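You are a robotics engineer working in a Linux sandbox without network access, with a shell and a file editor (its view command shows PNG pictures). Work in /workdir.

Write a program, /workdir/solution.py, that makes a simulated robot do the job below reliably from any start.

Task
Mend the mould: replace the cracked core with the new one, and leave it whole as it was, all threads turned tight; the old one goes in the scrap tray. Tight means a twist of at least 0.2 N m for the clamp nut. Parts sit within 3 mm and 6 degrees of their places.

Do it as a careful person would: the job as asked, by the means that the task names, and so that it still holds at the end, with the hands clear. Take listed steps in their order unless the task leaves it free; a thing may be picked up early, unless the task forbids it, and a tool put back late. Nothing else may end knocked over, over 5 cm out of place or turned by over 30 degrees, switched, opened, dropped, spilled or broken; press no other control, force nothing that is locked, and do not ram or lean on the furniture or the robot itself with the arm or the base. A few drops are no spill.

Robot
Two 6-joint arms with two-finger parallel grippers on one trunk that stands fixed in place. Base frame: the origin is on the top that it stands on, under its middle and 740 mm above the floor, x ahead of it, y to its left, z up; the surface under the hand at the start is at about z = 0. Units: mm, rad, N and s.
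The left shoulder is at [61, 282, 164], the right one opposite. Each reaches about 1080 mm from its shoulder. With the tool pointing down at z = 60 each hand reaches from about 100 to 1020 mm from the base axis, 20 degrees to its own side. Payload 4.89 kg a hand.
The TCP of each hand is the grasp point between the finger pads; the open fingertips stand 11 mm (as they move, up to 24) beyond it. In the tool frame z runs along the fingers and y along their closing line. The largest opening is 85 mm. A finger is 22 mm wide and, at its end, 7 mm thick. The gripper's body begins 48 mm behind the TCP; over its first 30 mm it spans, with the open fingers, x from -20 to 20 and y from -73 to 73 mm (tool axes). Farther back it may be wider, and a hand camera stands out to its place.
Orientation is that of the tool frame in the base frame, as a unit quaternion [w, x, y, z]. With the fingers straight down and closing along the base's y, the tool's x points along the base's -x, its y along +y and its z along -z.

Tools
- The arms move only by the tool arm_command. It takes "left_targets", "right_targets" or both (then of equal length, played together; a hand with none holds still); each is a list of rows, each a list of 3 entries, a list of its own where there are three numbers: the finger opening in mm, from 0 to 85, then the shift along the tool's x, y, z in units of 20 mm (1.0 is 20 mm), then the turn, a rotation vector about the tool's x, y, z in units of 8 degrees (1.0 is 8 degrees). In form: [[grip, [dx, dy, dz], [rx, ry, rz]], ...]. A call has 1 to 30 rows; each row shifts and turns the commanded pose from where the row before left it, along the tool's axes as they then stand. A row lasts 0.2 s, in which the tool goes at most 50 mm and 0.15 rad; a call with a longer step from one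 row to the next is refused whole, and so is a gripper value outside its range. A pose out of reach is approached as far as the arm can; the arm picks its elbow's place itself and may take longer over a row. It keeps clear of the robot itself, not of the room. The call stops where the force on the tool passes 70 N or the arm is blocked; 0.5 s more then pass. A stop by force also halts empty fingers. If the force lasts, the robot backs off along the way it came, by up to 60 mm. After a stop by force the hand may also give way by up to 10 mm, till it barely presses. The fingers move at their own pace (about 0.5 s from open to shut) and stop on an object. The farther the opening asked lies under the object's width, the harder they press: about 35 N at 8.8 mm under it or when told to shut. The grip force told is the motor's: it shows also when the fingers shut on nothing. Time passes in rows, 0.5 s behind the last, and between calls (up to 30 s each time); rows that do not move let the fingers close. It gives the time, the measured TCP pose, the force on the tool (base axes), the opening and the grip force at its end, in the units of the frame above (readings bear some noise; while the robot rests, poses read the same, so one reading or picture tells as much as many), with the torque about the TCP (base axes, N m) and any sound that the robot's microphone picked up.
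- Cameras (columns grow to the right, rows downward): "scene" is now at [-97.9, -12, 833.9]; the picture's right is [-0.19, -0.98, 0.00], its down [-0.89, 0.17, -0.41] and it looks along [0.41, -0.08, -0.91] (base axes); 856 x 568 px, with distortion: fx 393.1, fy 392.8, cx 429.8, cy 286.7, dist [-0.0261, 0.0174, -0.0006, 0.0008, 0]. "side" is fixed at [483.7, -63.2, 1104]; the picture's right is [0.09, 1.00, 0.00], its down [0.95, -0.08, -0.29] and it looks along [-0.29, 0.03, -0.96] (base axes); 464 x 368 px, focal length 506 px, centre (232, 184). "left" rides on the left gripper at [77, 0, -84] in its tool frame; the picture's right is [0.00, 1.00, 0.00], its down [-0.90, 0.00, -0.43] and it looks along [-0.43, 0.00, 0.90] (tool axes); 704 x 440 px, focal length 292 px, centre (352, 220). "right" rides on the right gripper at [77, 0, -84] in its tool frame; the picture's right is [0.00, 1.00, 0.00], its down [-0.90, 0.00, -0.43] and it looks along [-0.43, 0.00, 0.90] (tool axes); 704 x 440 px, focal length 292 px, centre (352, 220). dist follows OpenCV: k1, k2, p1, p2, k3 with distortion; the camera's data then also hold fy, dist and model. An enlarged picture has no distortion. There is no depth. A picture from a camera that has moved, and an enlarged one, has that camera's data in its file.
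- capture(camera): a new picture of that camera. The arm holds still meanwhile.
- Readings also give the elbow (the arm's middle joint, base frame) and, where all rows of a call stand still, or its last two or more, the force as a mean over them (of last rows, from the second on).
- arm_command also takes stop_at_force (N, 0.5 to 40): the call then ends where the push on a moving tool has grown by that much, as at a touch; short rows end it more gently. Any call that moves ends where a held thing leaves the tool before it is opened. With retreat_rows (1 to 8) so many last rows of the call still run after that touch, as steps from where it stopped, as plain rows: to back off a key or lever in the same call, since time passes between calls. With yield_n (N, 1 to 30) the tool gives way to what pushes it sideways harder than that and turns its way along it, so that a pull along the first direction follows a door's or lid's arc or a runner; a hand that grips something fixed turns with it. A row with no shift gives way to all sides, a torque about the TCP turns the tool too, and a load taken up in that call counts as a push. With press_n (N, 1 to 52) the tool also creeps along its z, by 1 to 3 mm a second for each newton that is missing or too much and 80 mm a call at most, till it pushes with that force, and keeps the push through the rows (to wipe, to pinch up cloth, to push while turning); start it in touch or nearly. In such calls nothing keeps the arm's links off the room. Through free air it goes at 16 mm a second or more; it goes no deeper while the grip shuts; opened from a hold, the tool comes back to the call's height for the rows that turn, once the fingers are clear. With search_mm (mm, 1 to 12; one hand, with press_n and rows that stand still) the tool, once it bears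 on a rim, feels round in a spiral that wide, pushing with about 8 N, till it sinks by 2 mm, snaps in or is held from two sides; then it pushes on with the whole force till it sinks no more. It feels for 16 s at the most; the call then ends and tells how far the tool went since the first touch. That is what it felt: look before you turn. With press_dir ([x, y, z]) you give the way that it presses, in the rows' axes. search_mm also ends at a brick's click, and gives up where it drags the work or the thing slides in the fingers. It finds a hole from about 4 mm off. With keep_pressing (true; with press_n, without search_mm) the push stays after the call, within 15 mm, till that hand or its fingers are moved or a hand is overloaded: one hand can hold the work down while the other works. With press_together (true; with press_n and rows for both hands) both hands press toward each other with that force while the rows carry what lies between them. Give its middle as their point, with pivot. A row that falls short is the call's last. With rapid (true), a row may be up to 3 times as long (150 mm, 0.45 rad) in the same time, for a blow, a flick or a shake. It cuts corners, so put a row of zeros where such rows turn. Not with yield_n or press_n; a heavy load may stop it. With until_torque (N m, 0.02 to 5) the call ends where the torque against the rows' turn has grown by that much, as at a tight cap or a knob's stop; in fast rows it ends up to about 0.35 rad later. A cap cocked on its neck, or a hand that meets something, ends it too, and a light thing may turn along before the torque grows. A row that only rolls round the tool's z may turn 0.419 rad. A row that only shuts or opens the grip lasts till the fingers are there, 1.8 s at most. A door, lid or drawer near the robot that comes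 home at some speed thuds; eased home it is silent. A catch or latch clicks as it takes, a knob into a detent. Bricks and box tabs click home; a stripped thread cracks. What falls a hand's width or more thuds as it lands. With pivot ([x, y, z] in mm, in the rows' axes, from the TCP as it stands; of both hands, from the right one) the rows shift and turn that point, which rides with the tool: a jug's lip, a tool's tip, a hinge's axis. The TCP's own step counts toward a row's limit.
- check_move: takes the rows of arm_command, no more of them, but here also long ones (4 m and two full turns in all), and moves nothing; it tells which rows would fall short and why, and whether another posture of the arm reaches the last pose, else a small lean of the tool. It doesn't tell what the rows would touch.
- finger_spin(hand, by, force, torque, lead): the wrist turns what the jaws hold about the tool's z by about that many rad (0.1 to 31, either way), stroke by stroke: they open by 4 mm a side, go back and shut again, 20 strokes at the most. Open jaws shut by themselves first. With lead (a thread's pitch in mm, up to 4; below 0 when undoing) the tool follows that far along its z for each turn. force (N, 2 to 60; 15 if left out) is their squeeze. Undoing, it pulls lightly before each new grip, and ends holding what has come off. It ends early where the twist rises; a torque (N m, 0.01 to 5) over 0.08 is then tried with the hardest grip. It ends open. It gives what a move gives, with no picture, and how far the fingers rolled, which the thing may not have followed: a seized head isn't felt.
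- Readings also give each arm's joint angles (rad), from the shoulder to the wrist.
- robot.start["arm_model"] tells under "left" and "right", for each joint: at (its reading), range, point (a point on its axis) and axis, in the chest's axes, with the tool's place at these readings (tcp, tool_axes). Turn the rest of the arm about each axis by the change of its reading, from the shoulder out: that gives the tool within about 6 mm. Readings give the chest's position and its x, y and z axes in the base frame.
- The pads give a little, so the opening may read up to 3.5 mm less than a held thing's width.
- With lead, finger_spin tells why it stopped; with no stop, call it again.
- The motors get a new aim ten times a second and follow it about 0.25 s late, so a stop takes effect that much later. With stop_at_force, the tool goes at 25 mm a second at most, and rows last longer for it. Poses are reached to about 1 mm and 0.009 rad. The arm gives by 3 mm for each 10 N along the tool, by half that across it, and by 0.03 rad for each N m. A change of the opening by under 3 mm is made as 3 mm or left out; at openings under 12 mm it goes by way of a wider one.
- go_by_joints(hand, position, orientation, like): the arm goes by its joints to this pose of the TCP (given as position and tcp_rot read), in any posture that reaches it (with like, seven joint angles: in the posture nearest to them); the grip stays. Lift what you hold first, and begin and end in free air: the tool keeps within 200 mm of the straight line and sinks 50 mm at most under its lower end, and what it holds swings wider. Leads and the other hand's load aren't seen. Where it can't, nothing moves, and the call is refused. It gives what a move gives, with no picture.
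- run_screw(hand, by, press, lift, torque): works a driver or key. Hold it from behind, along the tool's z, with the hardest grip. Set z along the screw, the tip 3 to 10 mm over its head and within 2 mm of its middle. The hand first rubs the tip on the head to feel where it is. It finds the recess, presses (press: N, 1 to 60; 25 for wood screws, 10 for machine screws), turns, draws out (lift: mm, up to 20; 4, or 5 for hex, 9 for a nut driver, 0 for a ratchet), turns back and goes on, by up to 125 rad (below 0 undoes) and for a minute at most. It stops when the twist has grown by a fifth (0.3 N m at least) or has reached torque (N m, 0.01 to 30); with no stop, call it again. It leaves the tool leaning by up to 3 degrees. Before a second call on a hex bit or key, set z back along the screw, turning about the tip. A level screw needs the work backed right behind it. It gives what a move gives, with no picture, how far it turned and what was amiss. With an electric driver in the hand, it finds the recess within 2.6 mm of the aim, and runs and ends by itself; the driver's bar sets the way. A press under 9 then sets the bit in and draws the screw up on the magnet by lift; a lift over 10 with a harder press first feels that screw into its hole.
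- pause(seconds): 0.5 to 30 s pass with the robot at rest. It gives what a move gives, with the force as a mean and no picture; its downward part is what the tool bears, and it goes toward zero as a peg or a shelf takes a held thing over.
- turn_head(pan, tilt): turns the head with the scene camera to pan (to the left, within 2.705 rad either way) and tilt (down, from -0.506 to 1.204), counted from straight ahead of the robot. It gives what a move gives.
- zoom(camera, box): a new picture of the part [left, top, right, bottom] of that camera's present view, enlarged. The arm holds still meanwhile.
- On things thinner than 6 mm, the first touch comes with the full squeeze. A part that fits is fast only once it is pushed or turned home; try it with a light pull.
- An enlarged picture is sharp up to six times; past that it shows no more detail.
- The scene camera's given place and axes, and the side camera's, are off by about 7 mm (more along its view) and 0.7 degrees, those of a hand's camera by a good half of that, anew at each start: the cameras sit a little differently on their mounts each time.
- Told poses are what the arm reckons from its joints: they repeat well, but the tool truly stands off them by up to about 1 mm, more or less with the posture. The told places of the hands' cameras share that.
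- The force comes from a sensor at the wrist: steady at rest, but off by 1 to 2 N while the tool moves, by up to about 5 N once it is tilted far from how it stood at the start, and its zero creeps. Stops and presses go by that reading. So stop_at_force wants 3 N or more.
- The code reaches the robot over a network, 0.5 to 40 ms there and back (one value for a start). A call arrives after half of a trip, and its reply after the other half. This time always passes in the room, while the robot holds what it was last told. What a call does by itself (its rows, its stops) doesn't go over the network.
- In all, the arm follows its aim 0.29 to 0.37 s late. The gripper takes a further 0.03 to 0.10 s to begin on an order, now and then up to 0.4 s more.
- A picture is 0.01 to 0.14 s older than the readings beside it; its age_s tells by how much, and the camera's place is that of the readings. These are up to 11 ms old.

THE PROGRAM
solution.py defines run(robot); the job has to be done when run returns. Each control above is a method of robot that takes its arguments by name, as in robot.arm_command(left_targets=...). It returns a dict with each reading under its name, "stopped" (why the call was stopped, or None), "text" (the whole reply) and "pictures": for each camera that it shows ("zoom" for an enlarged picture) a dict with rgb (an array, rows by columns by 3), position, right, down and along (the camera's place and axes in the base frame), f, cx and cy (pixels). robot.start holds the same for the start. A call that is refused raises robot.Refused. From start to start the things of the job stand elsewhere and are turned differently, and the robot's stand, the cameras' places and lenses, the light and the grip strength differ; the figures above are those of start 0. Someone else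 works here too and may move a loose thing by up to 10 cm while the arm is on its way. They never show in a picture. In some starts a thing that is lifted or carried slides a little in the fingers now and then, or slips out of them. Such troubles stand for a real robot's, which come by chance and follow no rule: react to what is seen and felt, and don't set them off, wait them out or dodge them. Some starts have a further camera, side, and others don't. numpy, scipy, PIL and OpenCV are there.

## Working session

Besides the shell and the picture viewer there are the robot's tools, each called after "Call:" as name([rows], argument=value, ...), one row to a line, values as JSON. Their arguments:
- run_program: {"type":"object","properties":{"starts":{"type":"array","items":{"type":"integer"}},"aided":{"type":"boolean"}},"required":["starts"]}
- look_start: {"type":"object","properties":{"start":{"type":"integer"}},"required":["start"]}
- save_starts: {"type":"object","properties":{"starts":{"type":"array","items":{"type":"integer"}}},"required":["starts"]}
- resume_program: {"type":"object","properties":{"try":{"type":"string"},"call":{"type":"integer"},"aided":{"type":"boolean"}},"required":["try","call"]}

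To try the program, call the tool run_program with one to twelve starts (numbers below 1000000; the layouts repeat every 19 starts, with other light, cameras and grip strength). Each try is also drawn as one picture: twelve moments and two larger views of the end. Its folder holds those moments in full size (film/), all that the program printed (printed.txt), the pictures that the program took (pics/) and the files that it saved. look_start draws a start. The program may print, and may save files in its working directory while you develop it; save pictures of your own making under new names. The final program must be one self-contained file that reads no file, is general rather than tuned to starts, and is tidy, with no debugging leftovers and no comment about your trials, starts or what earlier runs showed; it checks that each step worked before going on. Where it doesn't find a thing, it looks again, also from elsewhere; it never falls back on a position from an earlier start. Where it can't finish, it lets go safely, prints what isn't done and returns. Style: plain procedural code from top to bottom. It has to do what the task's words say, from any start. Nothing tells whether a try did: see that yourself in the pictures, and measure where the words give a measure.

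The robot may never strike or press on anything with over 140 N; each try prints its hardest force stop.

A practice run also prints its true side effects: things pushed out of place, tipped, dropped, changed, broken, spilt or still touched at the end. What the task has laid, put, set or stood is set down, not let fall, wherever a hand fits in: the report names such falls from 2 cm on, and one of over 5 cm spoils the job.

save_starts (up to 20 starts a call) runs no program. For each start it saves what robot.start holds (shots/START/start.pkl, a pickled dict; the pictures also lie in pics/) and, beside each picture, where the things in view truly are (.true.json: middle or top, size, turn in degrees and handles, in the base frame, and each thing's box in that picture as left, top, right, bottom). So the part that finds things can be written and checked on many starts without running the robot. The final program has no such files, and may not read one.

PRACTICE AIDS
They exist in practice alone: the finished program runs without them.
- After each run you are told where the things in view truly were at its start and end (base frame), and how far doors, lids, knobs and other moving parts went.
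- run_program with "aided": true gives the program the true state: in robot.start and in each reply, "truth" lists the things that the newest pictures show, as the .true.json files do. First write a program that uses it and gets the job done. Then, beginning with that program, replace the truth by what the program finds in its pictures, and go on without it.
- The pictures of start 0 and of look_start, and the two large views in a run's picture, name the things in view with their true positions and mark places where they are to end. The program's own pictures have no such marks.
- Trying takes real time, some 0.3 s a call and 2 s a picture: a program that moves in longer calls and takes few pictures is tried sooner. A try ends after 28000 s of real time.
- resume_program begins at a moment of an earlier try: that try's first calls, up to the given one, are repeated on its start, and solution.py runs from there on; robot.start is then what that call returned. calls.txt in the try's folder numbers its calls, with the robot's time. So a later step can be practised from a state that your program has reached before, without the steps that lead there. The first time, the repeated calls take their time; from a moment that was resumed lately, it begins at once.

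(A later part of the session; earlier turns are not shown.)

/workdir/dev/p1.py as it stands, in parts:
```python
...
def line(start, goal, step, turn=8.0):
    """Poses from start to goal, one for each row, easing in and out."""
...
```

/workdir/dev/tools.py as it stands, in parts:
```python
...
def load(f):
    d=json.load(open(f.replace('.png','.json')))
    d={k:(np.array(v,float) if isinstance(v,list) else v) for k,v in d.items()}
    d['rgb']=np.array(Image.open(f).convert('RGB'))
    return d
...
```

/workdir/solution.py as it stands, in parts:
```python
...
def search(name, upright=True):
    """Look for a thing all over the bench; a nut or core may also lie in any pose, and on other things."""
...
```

View /tmp/e.png

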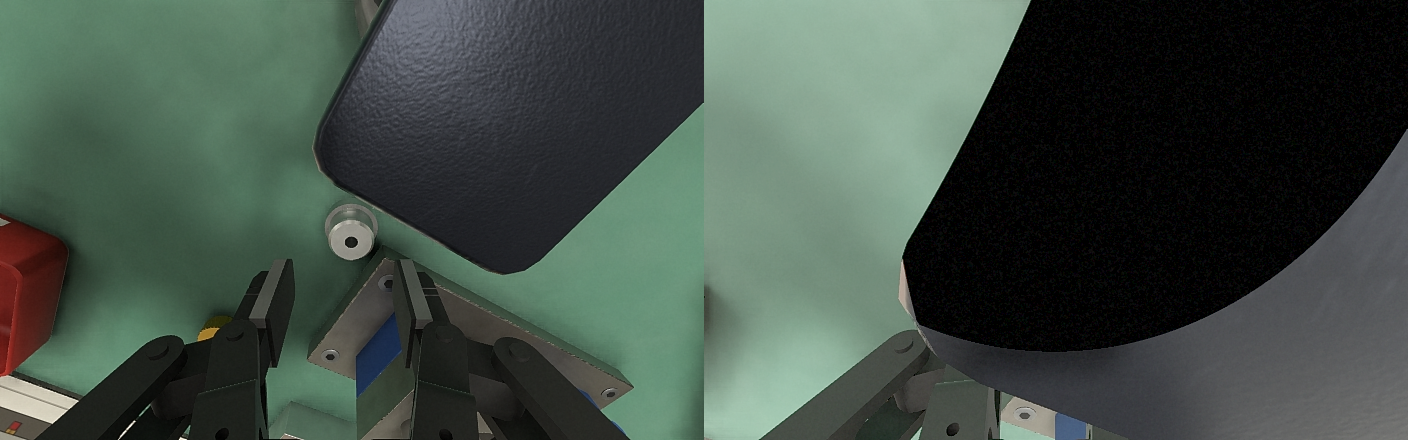

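View /workdir/runs/036_start167272/film.png

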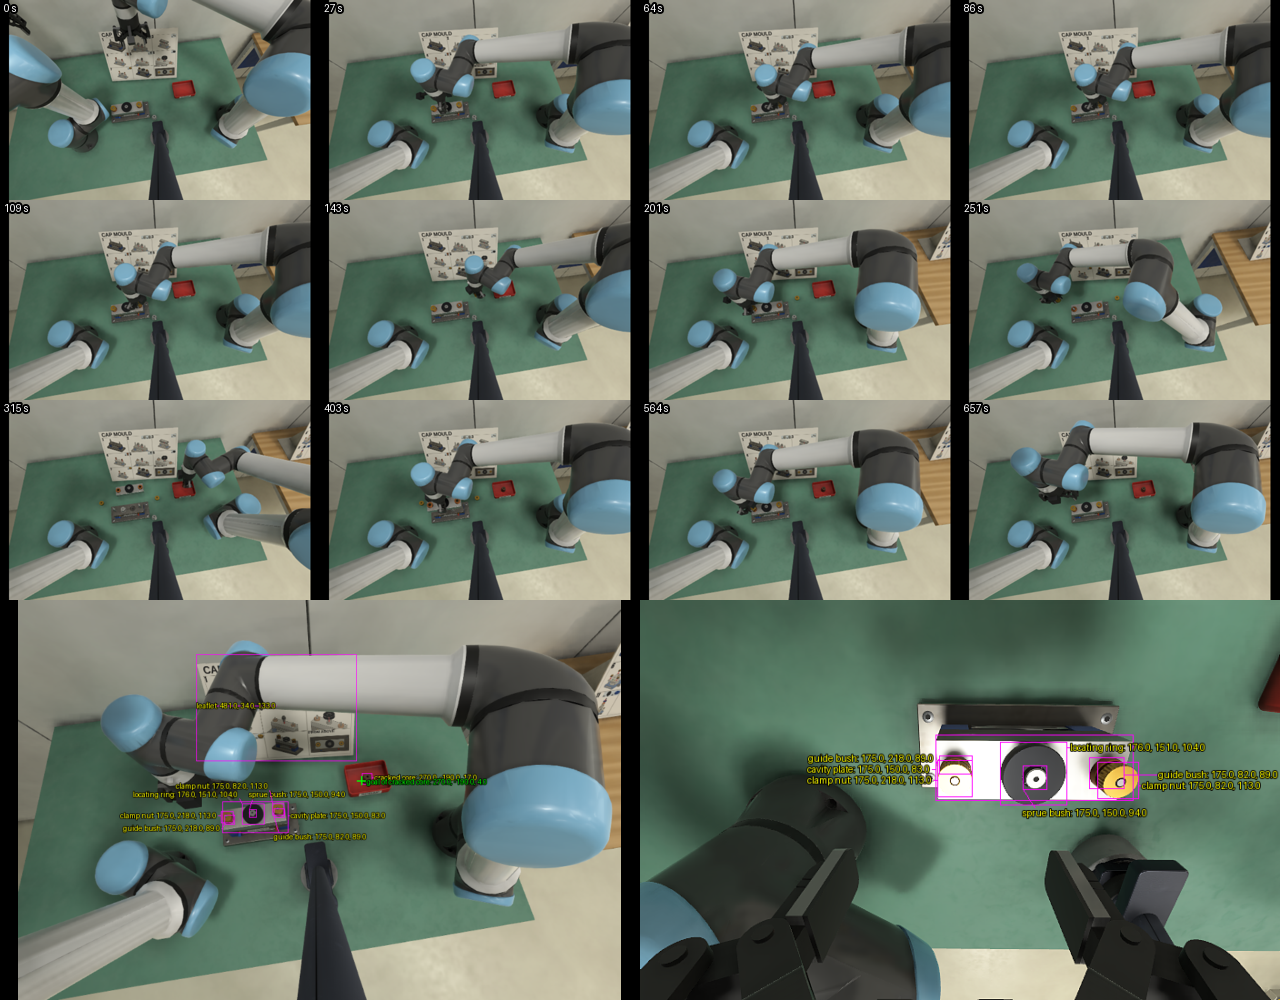

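```bash
cd /workdir; cat > /tmp/br.py <<'EOF'
import json, cv2, numpy as np
d='/workdir/runs/036_start167272/pics/'
def cam(n):
    j=json.load(open(d+n+'_right.json'))
    return np.array(j['position']), np.array([j[k] for k in ('right','down','along')]).T, j
def warp(n,z):
    p,A,j=cam(n); im=cv2.imread(d+n+'_right.png')
    im=np.clip((im/255.)**0.6*255,0,255).astype(np.uint8)
    xs,ys=np.meshgrid(np.arange(110,-10,-0.25),np.arange(60,-60,-0.25),indexing='ij')
    P=np.stack([xs,ys,np.full_like(xs,z)],-1)
    L=(P-p)@A
    uv=(j['f']*L[...,:2]/np.maximum(L[...,2:],0.1)+[j['cx']-.5,j['cy']-.5]).astype(np.float32)
    o=cv2.remap(im,uv,None,cv2.INTER_LINEAR)
    for x in range(0,110,20): cv2.line(o,(0,(110-x)*4),(12,(110-x)*4),(0,255,255)); cv2.putText(o,str(x),(14,(110-x)*4+4),0,0.4,(0,255,255))
    for y in range(-40,60,20): cv2.line(o,((60-y)*4,0),((60-y)*4,12),(0,255,255)); cv2.putText(o,str(y),((60-y)*4-8,24),0,0.4,(0,255,255))
    cv2.putText(o,f'{n} z={z}',(300,470),0,0.6,(0,255,255),2)
    return o
rows=[np.hstack([warp(n,z) for z in (98,104,110)]) for n in ('189','196')]
cv2.imwrite('/tmp/e.png',np.vstack(rows))
EOF
python /tmp/br.py
```

```text
(no output)
```

View /tmp/e.png

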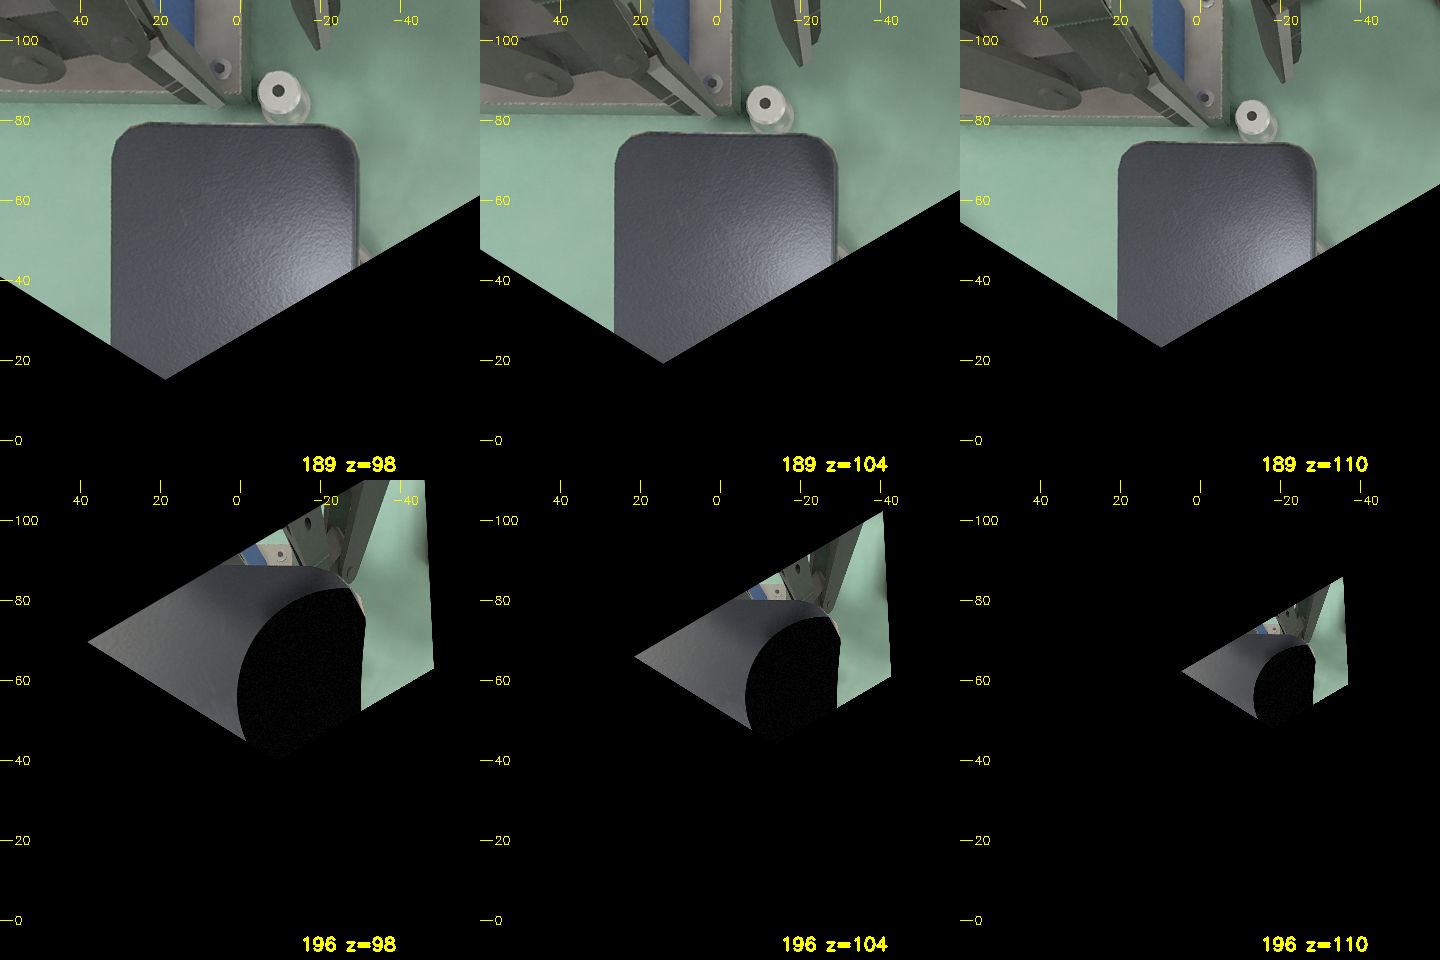

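```bash
cd /workdir; sed -n 355,420p solution.py; grep -n "92, 32, 100" dev/*.py solution.py; cat dev/build.sh; ls shots | head -3; ls shots | wc -l; ls shots/6000 shots/6000/pics
```

```text
    room, cost, load = np.inf, sum(0.1 + abs(pose[4]) / 100 for pose in steps), load_shape()
    for pose in steps:
        points = hand_points(pose, shape)
        room = min(room, clearance(points, boxes), points[:, 2].min()) if within_reach(pose) else 0.0
        if room <= 1:
            break
        if len(load):
            cost += np.interp(gaps(pose[:3] + load @ orient(pose[3], pose[4]).T, boxes).min(), (5, 10, 35), (1, 0.2, 0))
    return room, cost + 3 * max(10 - room, 0)


def plan_route(goal, opening, then):
    """Poses that lead up, across and down to the goal, clear of the things on the bench and of the robot."""
    start, boxes = aim(), obstacles()
    shape = np.concatenate([hand_shape(float(reading("opening"))), hand_shape(opening), load_shape()])
    if clearance(hand_points(goal, shape), boxes) <= 1 or not within_reach(goal):
        return None
    hang = max(depth(start, shape), depth(goal, shape))
    lowest = max(start[2], goal[2], hang + SAFE_HEIGHT)
    hubs = [(start[:2] + goal[:2]) / 2 + (shift, 0) for shift in (70, -70, 140, -140)]
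    if state["load"]:
        aside = 65 + 2 * state["load"]["kind"]["size"][1]
        hubs += [end[:2] + aside * unit(world["mould"][2] + a) for end in (start, goal) for a in (0, 90, 180, 270)]
    tries = 0
    for z in sorted({max(lowest, hang + rise) for rise in (0, 138, 190, 300)}):
        first, last = at_height(start, z), at_height(goal, z)
        ways = [[], [np.array([*last[:3], *first[3:]])], [np.array([*first[:3], *last[3:]])]]
        ways += [[np.array([*hub, z, *first[3:]]), np.array([*hub, z, *last[3:]])] for hub in hubs]
        if start[4] or goal[4]:
            ways.append([np.array([*end[:4], 0.0]) for end in (first, last)])
        routes = [[first, *way, last] for way in ways
                  if all(abs(pose[3] - heading(pose)) <= ROLL_RANGE + 5 for pose in (*way, last))]
        rated = [(*rate_route(route, shape, boxes), route) for route in routes]
        for room, _, route in sorted(rated, key=lambda entry: entry[1]):
            if room >= (8 if z < hang + 300 else 2) and tries < 6:
                tries += 1
                trial = route + [goal] + ([] if then is None else [then])
                count = reachable(trial)
                if count >= len(route):
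                    return route + [goal] if count == len(trial) else None
    return None


def travel(goal, opening=None, then=None):
    """Go to a pose by a clear route, provided that the pose 'then' can be reached from it."""
    opening = state["grip"][HAND] if state["load"] or opening is None else opening
    route = plan_route(np.array(goal, float), float(reading("opening")) if state["load"] else opening, then)
    if route is None:
        return False
    if opening != state["grip"][HAND] and route[0][2] > aim()[2] + 1:
        move(z=route[0][2])
    state["grip"][HAND] = opening
    poses, last = [], aim()
    for pose in route:
        if np.abs(pose - last).max() > 1e-6:
            only_roll = np.abs(np.delete(pose - last, 3)).max() < 1e-6 and pose[4] == 0
            poses += line(last, pose, 35.0, 16.0 if only_roll else 8.0)
            last = pose
    return not play(poses or [last], rest=2)


def yaws_at(xy, spacing=15.0, first=0.0):
    """Turns of the hand that the wrist can take at this place, evenly spaced from the first; nearest first."""
    yaws = [yaw for yaw in first % spacing + np.arange(-360.0, 361.0, spacing) if abs(yaw - heading(xy)) <= ROLL_RANGE]
    return sorted(yaws, key=lambda yaw: abs(yaw - aim()[3]))

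dev/p1.py:262:    boxes = [(0, 0, 0, 50, 50, 60), (-20, 0, 0, 92, 32, 100), (0, 0, 0, 18, 18, 900),
solution.py:262:    boxes = [(0, 0, 0, 50, 50, 60), (-20, 0, 0, 92, 32, 100), (0, 0, 0, 18, 18, 900),
cd /workdir/dev
if [ "$1" = final ]; then cat p1.py p2.py p3.py > ../solution.py; else cat p1.py p2.py p3.py hooks.py $2 > ../solution.py; fi
python3 -m py_compile ../solution.py && wc -l ../solution.py
0
1
10
119
shots/6000:
pics
start.pkl

shots/6000/pics:
000_left.json
000_left.png
000_left.true.json
000_right.json
000_right.png
000_right.true.json
000_scene.json
000_scene.png
000_scene.true.json
000_side.json
000_side.png
000_side.true.json
```

```bash
cd /workdir; python - <<'EOF'
import pickle, glob, numpy as np, json
P={}
for f in sorted(glob.glob('shots/*/start.pkl')):
    d=pickle.load(open(f,'rb')); s=int(f.split('/')[1])
    P[s]=d['head pan, tilt'] if 'head pan, tilt' in d else None
print([k for k in d.keys()])
pans=np.array([v[0] for v in P.values()]); print(pans.min(),pans.max(),np.round(np.sort(pans)[::6],2))
for r in sorted(glob.glob('runs/036_*')):
    j=json.load(open(r+'/pics/000_scene.json')); print(r,np.round(j['position']),round(np.arctan2(j['along'][1],j['along'][0]),2))
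EOF
```

```text
['stopped', 'text', 't', 'left_position', 'left_tcp_rot', 'left_wrist_force', 'left_torque', 'left_opening', 'left_grip_force', 'left_joint angles', 'left_elbow', 'right_position', 'right_tcp_rot', 'right_wrist_force', 'right_torque', 'right_opening', 'right_grip_force', 'right_joint angles', 'right_elbow', 'chest position', 'chest axes', 'head pan, tilt', 'pictures', 'arm_model']
-0.672 0.353 [-0.67 -0.41 -0.28 -0.22 -0.17 -0.16 -0.13 -0.1  -0.09 -0.06 -0.01  0.
  0.05  0.07  0.09  0.12  0.14  0.16  0.19  0.22]
runs/036_start11707 [-99.  -0. 832.] -0.0
runs/036_start167272 [-102.   -9.  831.] -0.15
runs/036_start174164 [-97.   5. 834.] 0.08
runs/036_start182303 [-111.  -33.  831.] -0.59
runs/036_start208226 [-93.   0. 837.] 0.01
runs/036_start236217 [-95. -15. 837.] -0.23
runs/036_start357508 [-100.  -20.  834.] -0.31
runs/036_start494424 [-94. -29. 842.] -0.41
runs/036_start563390 [-100.   -9.  832.] -0.16
runs/036_start778336 [-98.  -4. 833.] -0.07
runs/036_start778942 [-101.   14.  832.] 0.23
runs/036_start99080 [-100.  -12.  832.] -0.2
```

```bash
cd /workdir; cp solution.py dev/solution_036.py; sed -i 's/(-20, 0, 0, 92, 32, 100)/(-20, 0, 0, 98, 32, 110)/' dev/p1.py; sh dev/build.sh final; diff dev/solution_036.py solution.py
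python - <<'EOF'
import json
d=json.load(open('/workdir/shots/6000/pics/000_scene.true.json'))
print(d if isinstance(d,dict) and len(str(d))<300 else str(d)[:1500])
EOF
```

```text
1381 ../solution.py
262c262
<     boxes = [(0, 0, 0, 50, 50, 60), (-20, 0, 0, 92, 32, 100), (0, 0, 0, 18, 18, 900),
---
>     boxes = [(0, 0, 0, 50, 50, 60), (-20, 0, 0, 98, 32, 110), (0, 0, 0, 18, 18, 900),
{'time_s': 0.0, 'things': [{'name': 'new core', 'centre': [122.0, 13.0, 13.0], 'size': [30.0, 30.0, 26.0], 'yaw': -61.0, 'tilt': 0, 'foot_top_z': [0.0, 26.0], 'box': [405, 330, 421, 347]}, {'name': 'cavity plate', 'centre': [175.0, 150.0, 83.0], 'size': [170.0, 56.0, 26.0], 'yaw': -90.0, 'tilt': 0, 'foot_top_z': [70.0, 96.0], 'box': [286, 284, 383, 322]}, {'name': 'sprue bush', 'centre': [175.0, 150.0, 94.0], 'size': [26.0, 26.0, 45.0], 'yaw': -90.0, 'tilt': 0, 'foot_top_z': [71.0, 116.0], 'box': [327, 292, 339, 303]}, {'name': 'locating ring', 'centre': [175.0, 150.0, 104.0], 'size': [54.0, 54.0, 15.0], 'yaw': -90.0, 'tilt': 0, 'foot_top_z': [96.0, 111.0], 'box': [317, 283, 349, 314]}, {'name': 'guide bush', 'centre': [175.0, 218.0, 89.0], 'size': [29.0, 29.0, 34.0], 'yaw': -90.0, 'tilt': 0, 'foot_top_z': [72.0, 106.0], 'box': [289, 295, 305, 309]}, {'name': 'guide bush', 'centre': [175.0, 82.0, 89.0], 'size': [29.0, 29.0, 34.0], 'yaw': -90.0, 'tilt': 0, 'foot_top_z': [72.0, 106.0], 'box': [364, 296, 380, 306]}, {'name': 'clamp nut', 'centre': [175.0, 218.0, 114.0], 'size': [28.0, 28.0, 15.0], 'yaw': -90.0, 'tilt': 0, 'foot_top_z': [106.0, 121.0], 'box': [284, 290, 302, 307]}, {'name': 'clamp nut', 'centre': [175.0, 82.0, 114.0], 'size': [28.0, 28.0, 15.0], 'yaw': -90.0, 'tilt': 0, 'foot_top_z': [106.0, 121.0], 'box': [362, 287, 379, 303]}, {'name': 'scrap tray', 'top': [270.0, -190.0, 4.0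], 'size': [124.0, 94.0], 'yaw': -90.0}, {'name': 'leaflet', 'centre': [481.0, 34.0, 13
```

```bash
cd /workdir; cat > /tmp/feas.py <<'EOF'
import json, glob, sys, numpy as np
def load(path):
    ns={}; exec(open(path).read(), ns); return ns
old,new=load('/workdir/dev/solution_036.py'),load('/workdir/solution.py')
seen=set()
def setup(ns,T,core):
    ns['state'].update(load=None,aim={'right':np.array([320,-190,110,90,0.])})
    pl=T['cavity plate']
    ns['world'].update(mould=np.array([*pl['centre'][:2],pl['yaw']%180]),leaflet=None,things={},seats={})
    ns['note']('scrap tray','spotted',T['scrap tray']['top'][:2],T['scrap tray']['yaw'])
    ns['note']('new core','spotted',core)
    g=ns['grasps']('new core',[])
    if not g: return '0'
    room=ns['clearance'](ns['hand_points'](g[0],ns['hand_shape'](44)),ns['obstacles']('new core'))
    return f"{len(g):3d} lvl{sum(p[4]==0 for p in g):3d} best yaw {g[0][3]:4.0f} tilt {g[0][4]:3.0f} room {room:4.1f}"
for f in sorted(glob.glob('/workdir/shots/*/pics/000_scene.true.json')):
    T={t['name']:t for t in json.load(open(f))['things']}
    if not all(k in T for k in('new core','cavity plate','scrap tray')): continue
    key=tuple(T['new core']['centre'])
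    if key in seen: continue
    seen.add(key)
    if np.hypot(*key[:2])>230: continue
    print(f.split('/')[3],key[:2],T['cavity plate']['centre'][:2],'|',setup(old,T,key[:2]),'|',setup(new,T,key[:2]))
print(len(seen))
EOF
python /tmp/feas.py
```

```text
Traceback (most recent call last):
  File "/tmp/feas.py", line 23, in <module>
    print(f.split('/')[3],key[:2],T['cavity plate']['centre'][:2],'|',setup(old,T,key[:2]),'|',setup(new,T,key[:2]))
                                                                      ~~~~~^^^^^^^^^^^^^^^
  File "/tmp/feas.py", line 10, in setup
    ns['note']('scrap tray','spotted',T['scrap tray']['top'][:2],T['scrap tray']['yaw'])
                                      ~~~~~~~~~~~~~~~^^^^^^^
KeyError: 'top'
```

```bash
cd /workdir; sed -i "s/T\['scrap tray'\]\['top'\]\[:2\],T\['scrap tray'\]\['yaw'\]/T['scrap tray'].get('top',T['scrap tray'].get('centre'))[:2],T['scrap tray']['yaw']/" /tmp/feas.py; python /tmp/feas.py
```

```text
0 (175.0, 134.0) [275.0, 50.0] | 309 lvl 61 best yaw   90 tilt   0 room 13.2 | 308 lvl 61 best yaw   90 tilt   0 room 13.2
1 (185.0, -29.0) [225.0, 150.0] | 359 lvl 66 best yaw   90 tilt   0 room 47.0 | 348 lvl 64 best yaw   90 tilt   0 room 41.0
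10 (173.0, 45.0) [225.0, 200.0] | 332 lvl 63 best yaw   90 tilt   0 room 33.0 | 321 lvl 57 best yaw   90 tilt   0 room 29.0
12 (182.0, -70.0) [225.0, 100.0] | 333 lvl 65 best yaw   90 tilt   0 room 47.4 | 329 lvl 65 best yaw   90 tilt   0 room 42.0
14 (157.0, -116.0) [175.0, 100.0] | 332 lvl 66 best yaw   90 tilt   0 room 49.2 | 327 lvl 66 best yaw   90 tilt   0 room 49.2
15 (122.0, 13.0) [175.0, 150.0] |  56 lvl  8 best yaw   30 tilt   0 room  4.5 |  50 lvl  5 best yaw  225 tilt   0 room  1.9
17 (98.0, 37.0) [175.0, 50.0] |  10 lvl  2 best yaw  180 tilt   0 room  6.0 |   5 lvl  1 best yaw  180 tilt   0 room  4.5
4 (128.0, 123.0) [275.0, 150.0] | 351 lvl 66 best yaw   90 tilt   0 room 32.3 | 342 lvl 63 best yaw   90 tilt   0 room 26.0
5 (89.0, -23.0) [175.0, 200.0] |  50 lvl  1 best yaw  165 tilt -15 room  9.1 |  34 lvl  0 best yaw  165 tilt -15 room  5.0
6011 (192.0, -5.0) [175.0, 150.0] | 301 lvl 58 best yaw   90 tilt   0 room 33.0 | 297 lvl 58 best yaw   90 tilt   0 room 33.0
6012 (94.0, -24.0) [275.0, 100.0] |  72 lvl  4 best yaw  180 tilt   0 room  2.0 |  54 lvl  1 best yaw  165 tilt -15 room 10.0
6014 (173.0, 46.0) [225.0, 200.0] | 324 lvl 63 best yaw   90 tilt   0 room 32.0 | 312 lvl 57 best yaw   90 tilt   0 room 29.0
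21
```

```bash
cd /workdir; sed -i 's/(-20, 0, 0, 98, 32, 110)/(-20, 0, 0, 96, 29, 108)/' dev/p1.py; sh dev/build.sh final; diff dev/solution_036.py solution.py; python /tmp/feas.py | grep -E "^(15|17|5|6012) "
python - <<'EOF'
import glob, re, random
tried={int(re.search(r'start(\d+)',d).group(1)) for d in glob.glob('/workdir/runs/*start*')}|{int(d.split('/')[-1]) for d in glob.glob('/workdir/shots/*')}
plan=[16124, 270301, 277812, 216011, 216806, 369732, 400053, 257164, 680929, 853518, 788639, 264495]
print([(s,s%19,s in tried) for s in plan])
random.seed(77)
out=[]
for lay in (15,17,5,8,15,0,7,11,12,13,16,8):
    while True:
        s=random.randrange(10000,999999)
        if s%19==lay and s not in tried: out.append(s); break
print(out)
EOF
```

```text
1381 ../solution.py
262c262
<     boxes = [(0, 0, 0, 50, 50, 60), (-20, 0, 0, 92, 32, 100), (0, 0, 0, 18, 18, 900),
---
>     boxes = [(0, 0, 0, 50, 50, 60), (-20, 0, 0, 96, 29, 108), (0, 0, 0, 18, 18, 900),
15 (122.0, 13.0) [175.0, 150.0] |  56 lvl  8 best yaw   30 tilt   0 room  4.5 |  55 lvl  5 best yaw  225 tilt   0 room  3.9
17 (98.0, 37.0) [175.0, 50.0] |  10 lvl  2 best yaw  180 tilt   0 room  6.0 |  10 lvl  2 best yaw  180 tilt   0 room  2.0
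5 (89.0, -23.0) [175.0, 200.0] |  50 lvl  1 best yaw  165 tilt -15 room  9.1 |  42 lvl  0 best yaw  165 tilt -15 room  7.0
6012 (94.0, -24.0) [275.0, 100.0] |  72 lvl  4 best yaw  180 tilt   0 room  2.0 |  67 lvl  2 best yaw  165 tilt -15 room 12.0
[(16124, 12, False), (270301, 7, False), (277812, 13, False), (216011, 0, False), (216806, 16, False), (369732, 11, False), (400053, 8, False), (257164, 18, False), (680929, 7, False), (853518, 0, False), (788639, 6, False), (264495, 15, False)]
[212511, 592893, 954926, 93184, 824577, 815841, 322722, 577231, 492606, 570450, 59448, 869961]
```

Call:
run_program(starts=[212511,592893,954926,93184,824577,815841,322722,577231,492606,570450,59448,869961])

```text
start 212511: the program ran to its end; ended at 621 s after 292 calls; force stops 0; side effects: none; picture: runs/037_start212511/film.png
truly, at the start (base frame, mm): new core middle [122.0, 13.0, 13.0], turned -61.0 degrees; cavity plate middle [175.0, 150.0, 83.0], turned -90.0 degrees; sprue bush middle [175.0, 150.0, 94.0], turned -90.0 degrees; locating ring middle [175.0, 150.0, 104.0], turned -90.0 degrees; guide bush middle [175.0, 218.0, 89.0], turned -90.0 degrees; guide bush middle [175.0, 82.0, 89.0], turned -90.0 degrees; clamp nut middle [175.0, 218.0, 114.0], turned -90.0 degrees; clamp nut middle [175.0, 82.0, 114.0], turned -90.0 degrees; scrap tray top [270.0, -190.0, 4.0], turned -90.0 degrees; leaflet middle [481.0, 34.0, 133.0], turned -95.0 degrees; scrap tray middle [270.0, -190.0, 16.0], turned -90.0 degrees
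truly, at the end (base frame, mm): new core middle [175.0, 124.0, 73.0], turned 164.0 degrees; cavity plate middle [175.0, 149.0, 83.0], turned -90.0 degrees; sprue bush middle [175.0, 149.0, 94.0], turned -90.0 degrees; locating ring middle [174.0, 149.0, 104.0], turned -90.0 degrees; guide bush middle [175.0, 218.0, 89.0], turned -90.0 degrees; guide bush middle [175.0, 82.0, 89.0], turned -90.0 degrees; clamp nut middle [175.0, 218.0, 113.0], turned -99.0 degrees; clamp nut middle [175.0, 82.0, 113.0], turned -148.0 degrees; cracked core middle [274.0, -195.0, 17.0], turned -90.0 degrees; scrap tray top [270.0, -190.0, 4.0], turned -90.0 degrees; leaflet middle [481.0, 34.0, 133.0], turned -95.0 degrees
Done: the mould is whole with the new core, and the cracked one is in the scrap tray.

start 592893: the program ran to its end; ended at 628 s after 297 calls; force stops 0; side effects: none; picture: runs/037_start592893/film.png
truly, at the start (base frame, mm): new core middle [98.0, 37.0, 13.0], turned 116.0 degrees; cavity plate middle [175.0, 50.0, 83.0], turned -90.0 degrees; sprue bush middle [175.0, 50.0, 94.0], turned -90.0 degrees; locating ring middle [175.0, 50.0, 104.0], turned -90.0 degrees; guide bush middle [175.0, 118.0, 89.0], turned -90.0 degrees; guide bush middle [175.0, -18.0, 89.0], turned -90.0 degrees; clamp nut middle [175.0, 118.0, 114.0], turned -90.0 degrees; clamp nut middle [175.0, -18.0, 114.0], turned -90.0 degrees; scrap tray top [62.0, -222.0, 4.0], turned 8.0 degrees; leaflet middle [484.0, 67.0, 133.0], turned -77.0 degrees
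truly, at the end (base frame, mm): new core middle [175.0, 24.0, 73.0], turned 25.0 degrees; cavity plate middle [175.0, 50.0, 83.0], turned -90.0 degrees; sprue bush middle [175.0, 51.0, 94.0], turned -90.0 degrees; locating ring middle [175.0, 50.0, 104.0], turned -90.0 degrees; guide bush middle [175.0, 118.0, 89.0], turned -91.0 degrees; guide bush middle [175.0, -18.0, 89.0], turned -91.0 degrees; clamp nut middle [175.0, 118.0, 113.0], turned -102.0 degrees; clamp nut middle [175.0, -18.0, 113.0], turned 131.0 degrees; cracked core middle [63.0, -219.0, 17.0], turned -80.0 degrees; scrap tray top [62.0, -222.0, 4.0], turned 8.0 degrees; leaflet middle [484.0, 67.0, 133.0], turned -77.0 degrees; scrap tray middle [62.0, -222.0, 16.0], turned 8.0 degrees
Done: the mould is whole with the new core, and the cracked one is in the scrap tray.

start 954926: the program ran to its end; ended at 656 s after 311 calls; force stops 0; side effects: none; picture: runs/037_start954926/film.png
truly, at the start (base frame, mm): new core middle [89.0, -23.0, 13.0], turned -44.0 degrees; cavity plate middle [175.0, 200.0, 83.0], turned -90.0 degrees; sprue bush middle [175.0, 200.0, 94.0], turned -90.0 degrees; locating ring middle [175.0, 200.0, 104.0], turned -90.0 degrees; guide bush middle [175.0, 268.0, 89.0], turned -90.0 degrees; guide bush middle [175.0, 132.0, 89.0], turned -90.0 degrees; clamp nut middle [175.0, 268.0, 114.0], turned -90.0 degrees; clamp nut middle [175.0, 132.0, 114.0], turned -90.0 degrees; scrap tray top [270.0, -140.0, 4.0], turned -90.0 degrees; leaflet middle [390.0, 317.0, 133.0], turned -82.0 degrees; scrap tray middle [270.0, -140.0, 16.0], turned -90.0 degrees
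truly, at the end (base frame, mm): new core middle [175.0, 174.0, 73.0], turned -89.0 degrees; cavity plate middle [174.0, 199.0, 83.0], turned -90.0 degrees; sprue bush middle [175.0, 199.0, 94.0], turned -90.0 degrees; locating ring middle [175.0, 199.0, 104.0], turned -90.0 degrees; guide bush middle [175.0, 268.0, 89.0], turned -90.0 degrees; guide bush middle [175.0, 132.0, 89.0], turned -91.0 degrees; clamp nut middle [175.0, 268.0, 113.0], turned 54.0 degrees; clamp nut middle [175.0, 132.0, 113.0], turned 170.0 degrees; cracked core middle [271.0, -141.0, 17.0], turned -90.0 degrees; scrap tray top [270.0, -140.0, 4.0], turned -90.0 degrees; leaflet middle [390.0, 317.0, 133.0], turned -82.0 degrees
Done: the mould is whole with the new core, and the cracked one is in the scrap tray.

start 93184: the program ran to its end; ended at 638 s after 310 calls; force stops 0; side effects: none; picture: runs/037_start93184/film.png
truly, at the start (base frame, mm): new core middle [94.0, -24.0, 13.0], turned -168.0 degrees; cavity plate middle [275.0, 100.0, 83.0], turned -90.0 degrees; sprue bush middle [275.0, 100.0, 94.0], turned -90.0 degrees; locating ring middle [275.0, 100.0, 104.0], turned -90.0 degrees; guide bush middle [275.0, 168.0, 89.0], turned -90.0 degrees; guide bush middle [275.0, 32.0, 89.0], turned -90.0 degrees; clamp nut middle [275.0, 168.0, 114.0], turned -90.0 degrees; clamp nut middle [275.0, 32.0, 114.0], turned -90.0 degrees; scrap tray top [308.0, -115.0, 4.0], turned 44.0 degrees; leaflet middle [472.0, 210.0, 133.0], turned -88.0 degrees; scrap tray middle [308.0, -115.0, 16.0], turned 44.0 degrees
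truly, at the end (base frame, mm): new core middle [275.0, 74.0, 73.0], turned 117.0 degrees; cavity plate middle [275.0, 100.0, 83.0], turned -90.0 degrees; sprue bush middle [275.0, 100.0, 94.0], turned -90.0 degrees; locating ring middle [275.0, 100.0, 104.0], turned -89.0 degrees; guide bush middle [275.0, 168.0, 89.0], turned -89.0 degrees; guide bush middle [275.0, 32.0, 89.0], turned -90.0 degrees; clamp nut middle [275.0, 168.0, 113.0], turned -106.0 degrees; clamp nut middle [275.0, 32.0, 113.0], turned 21.0 degrees; cracked core middle [307.0, -115.0, 17.0], turned -77.0 degrees; scrap tray top [308.0, -115.0, 4.0], turned 44.0 degrees; leaflet middle [472.0, 210.0, 133.0], turned -88.0 degrees; scrap tray middle [308.0, -115.0, 16.0], turned 44.0 degrees
Done: the mould is whole with the new core, and the cracked one is in the scrap tray.

start 824577: the program ran to its end; ended at 638 s after 288 calls; force stops 0; side effects: none; picture: runs/037_start824577/film.png
truly, at the start (base frame, mm): new core middle [122.0, 13.0, 13.0], turned -61.0 degrees; cavity plate middle [175.0, 150.0, 83.0], turned -90.0 degrees; sprue bush middle [175.0, 150.0, 94.0], turned -90.0 degrees; locating ring middle [175.0, 150.0, 104.0], turned -90.0 degrees; guide bush middle [175.0, 218.0, 89.0], turned -90.0 degrees; guide bush middle [175.0, 82.0, 89.0], turned -90.0 degrees; clamp nut middle [175.0, 218.0, 114.0], turned -90.0 degrees; clamp nut middle [175.0, 82.0, 114.0], turned -90.0 degrees; scrap tray top [270.0, -190.0, 4.0], turned -90.0 degrees; leaflet middle [481.0, 34.0, 133.0], turned -95.0 degrees
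truly, at the end (base frame, mm): new core middle [175.0, 124.0, 73.0], turned 164.0 degrees; cavity plate middle [174.0, 150.0, 83.0], turned -90.0 degrees; sprue bush middle [174.0, 150.0, 94.0], turned -90.0 degrees; locating ring middle [174.0, 150.0, 104.0], turned -90.0 degrees; guide bush middle [175.0, 218.0, 89.0], turned -92.0 degrees; guide bush middle [175.0, 82.0, 89.0], turned -88.0 degrees; clamp nut middle [175.0, 218.0, 113.0], turned 84.0 degrees; clamp nut middle [175.0, 82.0, 113.0], turned -10.0 degrees; cracked core middle [269.0, -189.0, 17.0], turned -90.0 degrees; scrap tray top [270.0, -190.0, 4.0], turned -90.0 degrees; leaflet middle [481.0, 34.0, 133.0], turned -95.0 degrees
Done: the mould is whole with the new core, and the cracked one is in the scrap tray.

start 815841: the program ran to its end; ended at 641 s after 294 calls; force stops 0; side effects: none; picture: runs/037_start815841/film.png
truly, at the start (base frame, mm): new core middle [175.0, 134.0, 13.0], turned -77.0 degrees; cavity plate middle [275.0, 50.0, 83.0], turned -90.0 degrees; sprue bush middle [275.0, 50.0, 94.0], turned -90.0 degrees; locating ring middle [275.0, 50.0, 104.0], turned -90.0 degrees; guide bush middle [275.0, 118.0, 89.0], turned -90.0 degrees; guide bush middle [275.0, -18.0, 89.0], turned -90.0 degrees; clamp nut middle [275.0, 118.0, 114.0], turned -90.0 degrees; clamp nut middle [275.0, -18.0, 114.0], turned -90.0 degrees; scrap tray top [370.0, -290.0, 4.0], turned -90.0 degrees; leaflet middle [485.0, 64.0, 133.0], turned -91.0 degrees; scrap tray middle [370.0, -290.0, 16.0], turned -90.0 degrees
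truly, at the end (base frame, mm): new core middle [275.0, 24.0, 73.0], turned -77.0 degrees; cavity plate middle [275.0, 49.0, 83.0], turned -90.0 degrees; sprue bush middle [275.0, 50.0, 94.0], turned -102.0 degrees; locating ring middle [275.0, 50.0, 104.0], turned -91.0 degrees; guide bush middle [275.0, 118.0, 89.0], turned -93.0 degrees; guide bush middle [275.0, -18.0, 89.0], turned -90.0 degrees; clamp nut middle [275.0, 118.0, 113.0], turned -99.0 degrees; clamp nut middle [275.0, -18.0, 113.0], turned 147.0 degrees; cracked core middle [371.0, -292.0, 17.0], turned -94.0 degrees; scrap tray top [370.0, -290.0, 4.0], turned -90.0 degrees; leaflet middle [485.0, 64.0, 133.0], turned -91.0 degrees
Done: the mould is whole with the new core, and the cracked one is in the scrap tray.

start 322722: the program ran to its end; ended at 653 s after 306 calls; force stops 0; side effects: none; picture: runs/037_start322722/film.png
truly, at the start (base frame, mm): new core middle [192.0, -5.0, 13.0], turned 42.0 degrees; cavity plate middle [175.0, 150.0, 83.0], turned -90.0 degrees; sprue bush middle [175.0, 150.0, 94.0], turned -90.0 degrees; locating ring middle [175.0, 150.0, 104.0], turned -90.0 degrees; guide bush middle [175.0, 218.0, 89.0], turned -90.0 degrees; guide bush middle [175.0, 82.0, 89.0], turned -90.0 degrees; clamp nut middle [175.0, 218.0, 114.0], turned -90.0 degrees; clamp nut middle [175.0, 82.0, 114.0], turned -90.0 degrees; scrap tray top [270.0, -190.0, 4.0], turned -90.0 degrees; scrap tray middle [270.0, -190.0, 16.0], turned -90.0 degrees
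truly, at the end (base frame, mm): new core middle [175.0, 124.0, 73.0], turned 13.0 degrees; cavity plate middle [175.0, 150.0, 83.0], turned -90.0 degrees; sprue bush middle [175.0, 150.0, 94.0], turned -90.0 degrees; locating ring middle [175.0, 150.0, 104.0], turned -90.0 degrees; guide bush middle [175.0, 218.0, 89.0], turned -107.0 degrees; guide bush middle [175.0, 82.0, 89.0], turned -88.0 degrees; clamp nut middle [175.0, 218.0, 113.0], turned 51.0 degrees; clamp nut middle [175.0, 82.0, 113.0], turned -135.0 degrees; cracked core middle [269.0, -191.0, 17.0], turned -90.0 degrees; scrap tray top [270.0, -190.0, 4.0], turned -90.0 degrees; leaflet middle [353.0, 105.0, 133.0], turned -90.0 degrees
Done: the mould is whole with the new core, and the cracked one is in the scrap tray.

start 577231: the program ran to its end; ended at 622 s after 291 calls; force stops 0; side effects: none; picture: runs/037_start577231/film.png
truly, at the start (base frame, mm): new core middle [429.0, 90.0, 13.0], turned -27.0 degrees; cavity plate middle [325.0, 50.0, 83.0], turned -90.0 degrees; sprue bush middle [325.0, 50.0, 94.0], turned -90.0 degrees; locating ring middle [325.0, 50.0, 104.0], turned -90.0 degrees; guide bush middle [325.0, 118.0, 89.0], turned -90.0 degrees; guide bush middle [325.0, -18.0, 89.0], turned -90.0 degrees; clamp nut middle [325.0, 118.0, 114.0], turned -90.0 degrees; clamp nut middle [325.0, -18.0, 114.0], turned -90.0 degrees; scrap tray top [406.0, -130.0, 4.0], turned -36.0 degrees; leaflet middle [645.0, 42.0, 133.0], turned -85.0 degrees; scrap tray middle [406.0, -130.0, 16.0], turned -36.0 degrees
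truly, at the end (base frame, mm): new core middle [325.0, 24.0, 73.0], turned -73.0 degrees; cavity plate middle [325.0, 50.0, 83.0], turned -91.0 degrees; sprue bush middle [325.0, 50.0, 94.0], turned -91.0 degrees; locating ring middle [325.0, 50.0, 104.0], turned -91.0 degrees; guide bush middle [325.0, 118.0, 89.0], turned -91.0 degrees; guide bush middle [325.0, -18.0, 89.0], turned -90.0 degrees; clamp nut middle [325.0, 118.0, 113.0], turned -90.0 degrees; clamp nut middle [325.0, -18.0, 113.0], turned -178.0 degrees; cracked core middle [403.0, -130.0, 17.0], turned -96.0 degrees; scrap tray top [406.0, -130.0, 4.0], turned -36.0 degrees; scrap tray middle [406.0, -130.0, 16.0], turned -36.0 degrees; leaflet middle [645.0, 42.0, 133.0], turned -85.0 degrees
Done: the mould is whole with the new core, and the cracked one is in the scrap tray.

start 492606: the program ran to its end; ended at 637 s after 297 calls; force stops 0; side effects: none; picture: runs/037_start492606/film.png
truly, at the start (base frame, mm): new core middle [182.0, -70.0, 13.0], turned 76.0 degrees; cavity plate middle [225.0, 100.0, 83.0], turned -90.0 degrees; sprue bush middle [225.0, 100.0, 94.0], turned -90.0 degrees; locating ring middle [225.0, 100.0, 104.0], turned -90.0 degrees; guide bush middle [225.0, 168.0, 89.0], turned -90.0 degrees; guide bush middle [225.0, 32.0, 89.0], turned -90.0 degrees; clamp nut middle [225.0, 168.0, 114.0], turned -90.0 degrees; clamp nut middle [225.0, 32.0, 114.0], turned -90.0 degrees; scrap tray top [172.0, -214.0, 4.0], turned 132.0 degrees; leaflet middle [519.0, 128.0, 133.0], turned -78.0 degrees
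truly, at the end (base frame, mm): new core middle [225.0, 74.0, 73.0], turned 91.0 degrees; cavity plate middle [224.0, 99.0, 83.0], turned -90.0 degrees; sprue bush middle [224.0, 99.0, 94.0], turned -90.0 degrees; locating ring middle [224.0, 99.0, 104.0], turned -90.0 degrees; guide bush middle [225.0, 168.0, 89.0], turned -90.0 degrees; guide bush middle [225.0, 32.0, 89.0], turned -90.0 degrees; clamp nut middle [225.0, 168.0, 113.0], turned 79.0 degrees; clamp nut middle [225.0, 32.0, 113.0], turned 21.0 degrees; cracked core middle [171.0, -216.0, 17.0], turned -108.0 degrees; scrap tray top [172.0, -213.0, 4.0], turned 132.0 degrees; leaflet middle [519.0, 128.0, 133.0], turned -78.0 degrees; scrap tray middle [172.0, -213.0, 16.0], turned 132.0 degrees
Done: the mould is whole with the new core, and the cracked one is in the scrap tray.

start 570450: the program ran to its end; ended at 590 s after 275 calls; force stops 0; side effects: none; picture: runs/037_start570450/film.png
truly, at the start (base frame, mm): new core middle [285.0, -40.0, 13.0], turned 121.0 degrees; cavity plate middle [275.0, 150.0, 83.0], turned -90.0 degrees; sprue bush middle [275.0, 150.0, 94.0], turned -90.0 degrees; locating ring middle [275.0, 150.0, 104.0], turned -90.0 degrees; guide bush middle [275.0, 218.0, 89.0], turned -90.0 degrees; guide bush middle [275.0, 82.0, 89.0], turned -90.0 degrees; clamp nut middle [275.0, 218.0, 114.0], turned -90.0 degrees; clamp nut middle [275.0, 82.0, 114.0], turned -90.0 degrees; scrap tray top [370.0, -190.0, 4.0], turned -90.0 degrees; leaflet middle [457.0, 108.0, 133.0], turned -88.0 degrees; scrap tray middle [370.0, -190.0, 16.0], turned -90.0 degrees
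truly, at the end (base frame, mm): new core middle [275.0, 124.0, 73.0], turned 121.0 degrees; cavity plate middle [274.0, 150.0, 83.0], turned -90.0 degrees; sprue bush middle [274.0, 150.0, 94.0], turned -90.0 degrees; locating ring middle [274.0, 150.0, 104.0], turned -90.0 degrees; guide bush middle [275.0, 218.0, 89.0], turned -91.0 degrees; guide bush middle [275.0, 82.0, 89.0], turned -90.0 degrees; clamp nut middle [275.0, 218.0, 113.0], turned 109.0 degrees; clamp nut middle [275.0, 82.0, 113.0], turned -162.0 degrees; cracked core middle [370.0, -190.0, 17.0], turned -90.0 degrees; scrap tray top [370.0, -190.0, 4.0], turned -90.0 degrees; leaflet middle [457.0, 108.0, 133.0], turned -88.0 degrees
Done: the mould is whole with the new core, and the cracked one is in the scrap tray.

start 59448: the program ran to its end; ended at 627 s after 294 calls; force stops 0; side effects: none; picture: runs/037_start59448/film.png
truly, at the start (base frame, mm): new core middle [291.0, 88.0, 13.0], turned 149.0 degrees; cavity plate middle [225.0, 50.0, 83.0], turned -90.0 degrees; sprue bush middle [225.0, 50.0, 94.0], turned -90.0 degrees; locating ring middle [225.0, 50.0, 104.0], turned -90.0 degrees; guide bush middle [225.0, 118.0, 89.0], turned -90.0 degrees; guide bush middle [225.0, -18.0, 89.0], turned -90.0 degrees; clamp nut middle [225.0, 118.0, 114.0], turned -90.0 degrees; clamp nut middle [225.0, -18.0, 114.0], turned -90.0 degrees; scrap tray top [320.0, -290.0, 4.0], turned -90.0 degrees; leaflet middle [487.0, 68.0, 133.0], turned -81.0 degrees; scrap tray middle [320.0, -290.0, 16.0], turned -90.0 degrees
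truly, at the end (base frame, mm): new core middle [225.0, 24.0, 73.0], turned 59.0 degrees; cavity plate middle [225.0, 50.0, 83.0], turned -90.0 degrees; sprue bush middle [225.0, 51.0, 94.0], turned -86.0 degrees; locating ring middle [225.0, 51.0, 104.0], turned -91.0 degrees; guide bush middle [225.0, 118.0, 89.0], turned -87.0 degrees; guide bush middle [225.0, -18.0, 89.0], turned -90.0 degrees; clamp nut middle [225.0, 118.0, 113.0], turned -108.0 degrees; clamp nut middle [225.0, -18.0, 113.0], turned 178.0 degrees; cracked core middle [320.0, -289.0, 17.0], turned -89.0 degrees; scrap tray top [320.0, -290.0, 4.0], turned -90.0 degrees; leaflet middle [487.0, 68.0, 133.0], turned -81.0 degrees
Done: the mould is whole with the new core, and the cracked one is in the scrap tray.

start 869961: the program ran to its end; ended at 627 s after 306 calls; force stops 0; side effects: none; picture: runs/037_start869961/film.png
truly, at the start (base frame, mm): new core middle [94.0, -24.0, 13.0], turned -168.0 degrees; cavity plate middle [275.0, 100.0, 83.0], turned -90.0 degrees; sprue bush middle [275.0, 100.0, 94.0], turned -90.0 degrees; locating ring middle [275.0, 100.0, 104.0], turned -90.0 degrees; guide bush middle [275.0, 168.0, 89.0], turned -90.0 degrees; guide bush middle [275.0, 32.0, 89.0], turned -90.0 degrees; clamp nut middle [275.0, 168.0, 114.0], turned -90.0 degrees; clamp nut middle [275.0, 32.0, 114.0], turned -90.0 degrees; scrap tray top [308.0, -115.0, 4.0], turned 44.0 degrees; leaflet middle [472.0, 210.0, 133.0], turned -88.0 degrees; scrap tray middle [308.0, -115.0, 16.0], turned 44.0 degrees
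truly, at the end (base frame, mm): new core middle [275.0, 74.0, 73.0], turned 132.0 degrees; cavity plate middle [275.0, 101.0, 83.0], turned -90.0 degrees; sprue bush middle [275.0, 100.0, 94.0], turned -90.0 degrees; locating ring middle [275.0, 100.0, 104.0], turned -90.0 degrees; guide bush middle [275.0, 168.0, 89.0], turned -105.0 degrees; guide bush middle [275.0, 32.0, 89.0], turned -102.0 degrees; clamp nut middle [275.0, 168.0, 113.0], turned -109.0 degrees; clamp nut middle [275.0, 32.0, 113.0], turned 23.0 degrees; cracked core middle [307.0, -115.0, 17.0], turned -77.0 degrees; scrap tray top [308.0, -115.0, 4.0], turned 44.0 degrees; leaflet middle [472.0, 210.0, 133.0], turned -88.0 degrees; scrap tray middle [308.0, -115.0, 16.0], turned 44.0 degrees
Done: the mould is whole with the new core, and the cracked one is in the scrap tray.
```

```bash
cd /workdir; python - <<'EOF'
import glob, json, os, numpy as np
for r in sorted(glob.glob('runs/037_*')):
    out=[]
    for f in sorted(glob.glob(r+'/pics/*_right.json'))[1:]:
        j=json.load(open(f)); n=int(os.path.basename(f)[:3])
        if n>60: out.append(f"{n}:{j['position'][2]-84:.0f}")
    print(r[14:], len(out), ' '.join(out))
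EOF
python - <<'EOF'
import cv2, glob, numpy as np
t=[]
for s in (815841,322722,869961):
    f=sorted(glob.glob(f'/workdir/runs/037_start{s}/pics/*_right.png'))[-1]
    im=cv2.resize(cv2.imread(f)[60:260,200:560],None,fx=1.6,fy=1.6,interpolation=cv2.INTER_CUBIC)
    cv2.putText(im,str(s),(4,20),0,0.7,(0,255,255),2); t.append(im)
cv2.imwrite('/tmp/e.png',np.hstack(t))
EOF
```

```text
212511 18 91:83 143:83 160:81 164:173 174:101 181:111 184:74 187:75 192:39 202:172 205:79 220:168 223:71 230:27 278:172 281:74 288:26 337:173
322722 18 91:83 145:83 163:80 169:173 181:102 187:111 191:74 194:74 201:36 214:172 219:79 236:173 239:75 245:27 295:173 298:75 305:27 352:172
492606 17 96:84 151:83 168:81 172:172 181:122 188:130 191:75 195:38 208:172 212:78 226:173 229:74 237:28 284:172 288:75 295:27 342:172
570450 17 87:83 139:83 153:82 157:173 166:102 173:112 176:74 180:37 193:172 197:79 214:172 217:75 221:27 266:172 269:74 274:26 319:172
577231 17 87:83 142:82 159:80 163:173 175:101 182:111 185:74 192:38 202:173 205:79 224:172 228:75 233:27 281:172 284:74 292:27 336:173
592893 17 90:82 146:83 163:81 167:173 180:122 186:131 190:75 197:37 207:172 210:79 229:172 232:74 239:27 285:173 288:75 295:27 343:172
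59448 17 91:83 145:83 162:81 166:173 175:102 182:111 185:75 190:37 203:173 207:79 221:173 224:75 232:27 281:172 284:74 291:27 340:172
815841 17 90:83 143:84 160:81 164:173 173:101 180:112 183:75 191:37 202:172 205:79 224:173 228:75 233:27 282:173 286:75 293:27 340:172
824577 17 91:83 144:83 161:81 166:173 176:100 182:110 185:75 190:39 200:173 203:80 219:173 223:75 230:27 279:173 283:75 290:27 334:172
869961 20 89:83 142:84 159:80 163:172 173:101 180:111 183:54 190:13 197:70 200:75 205:37 215:172 218:79 236:173 239:74 245:27 292:172 295:75 303:27 351:173
93184 20 88:83 141:83 158:82 162:173 174:101 181:111 184:55 191:15 197:72 200:75 208:37 219:173 222:79 239:173 242:75 249:27 297:172 300:75 307:28 355:172
954926 20 90:83 146:83 162:81 166:173 178:101 185:111 188:54 194:14 200:72 203:75 208:38 221:172 224:78 245:168 248:70 255:27 302:173 305:75 313:27 358:173
```

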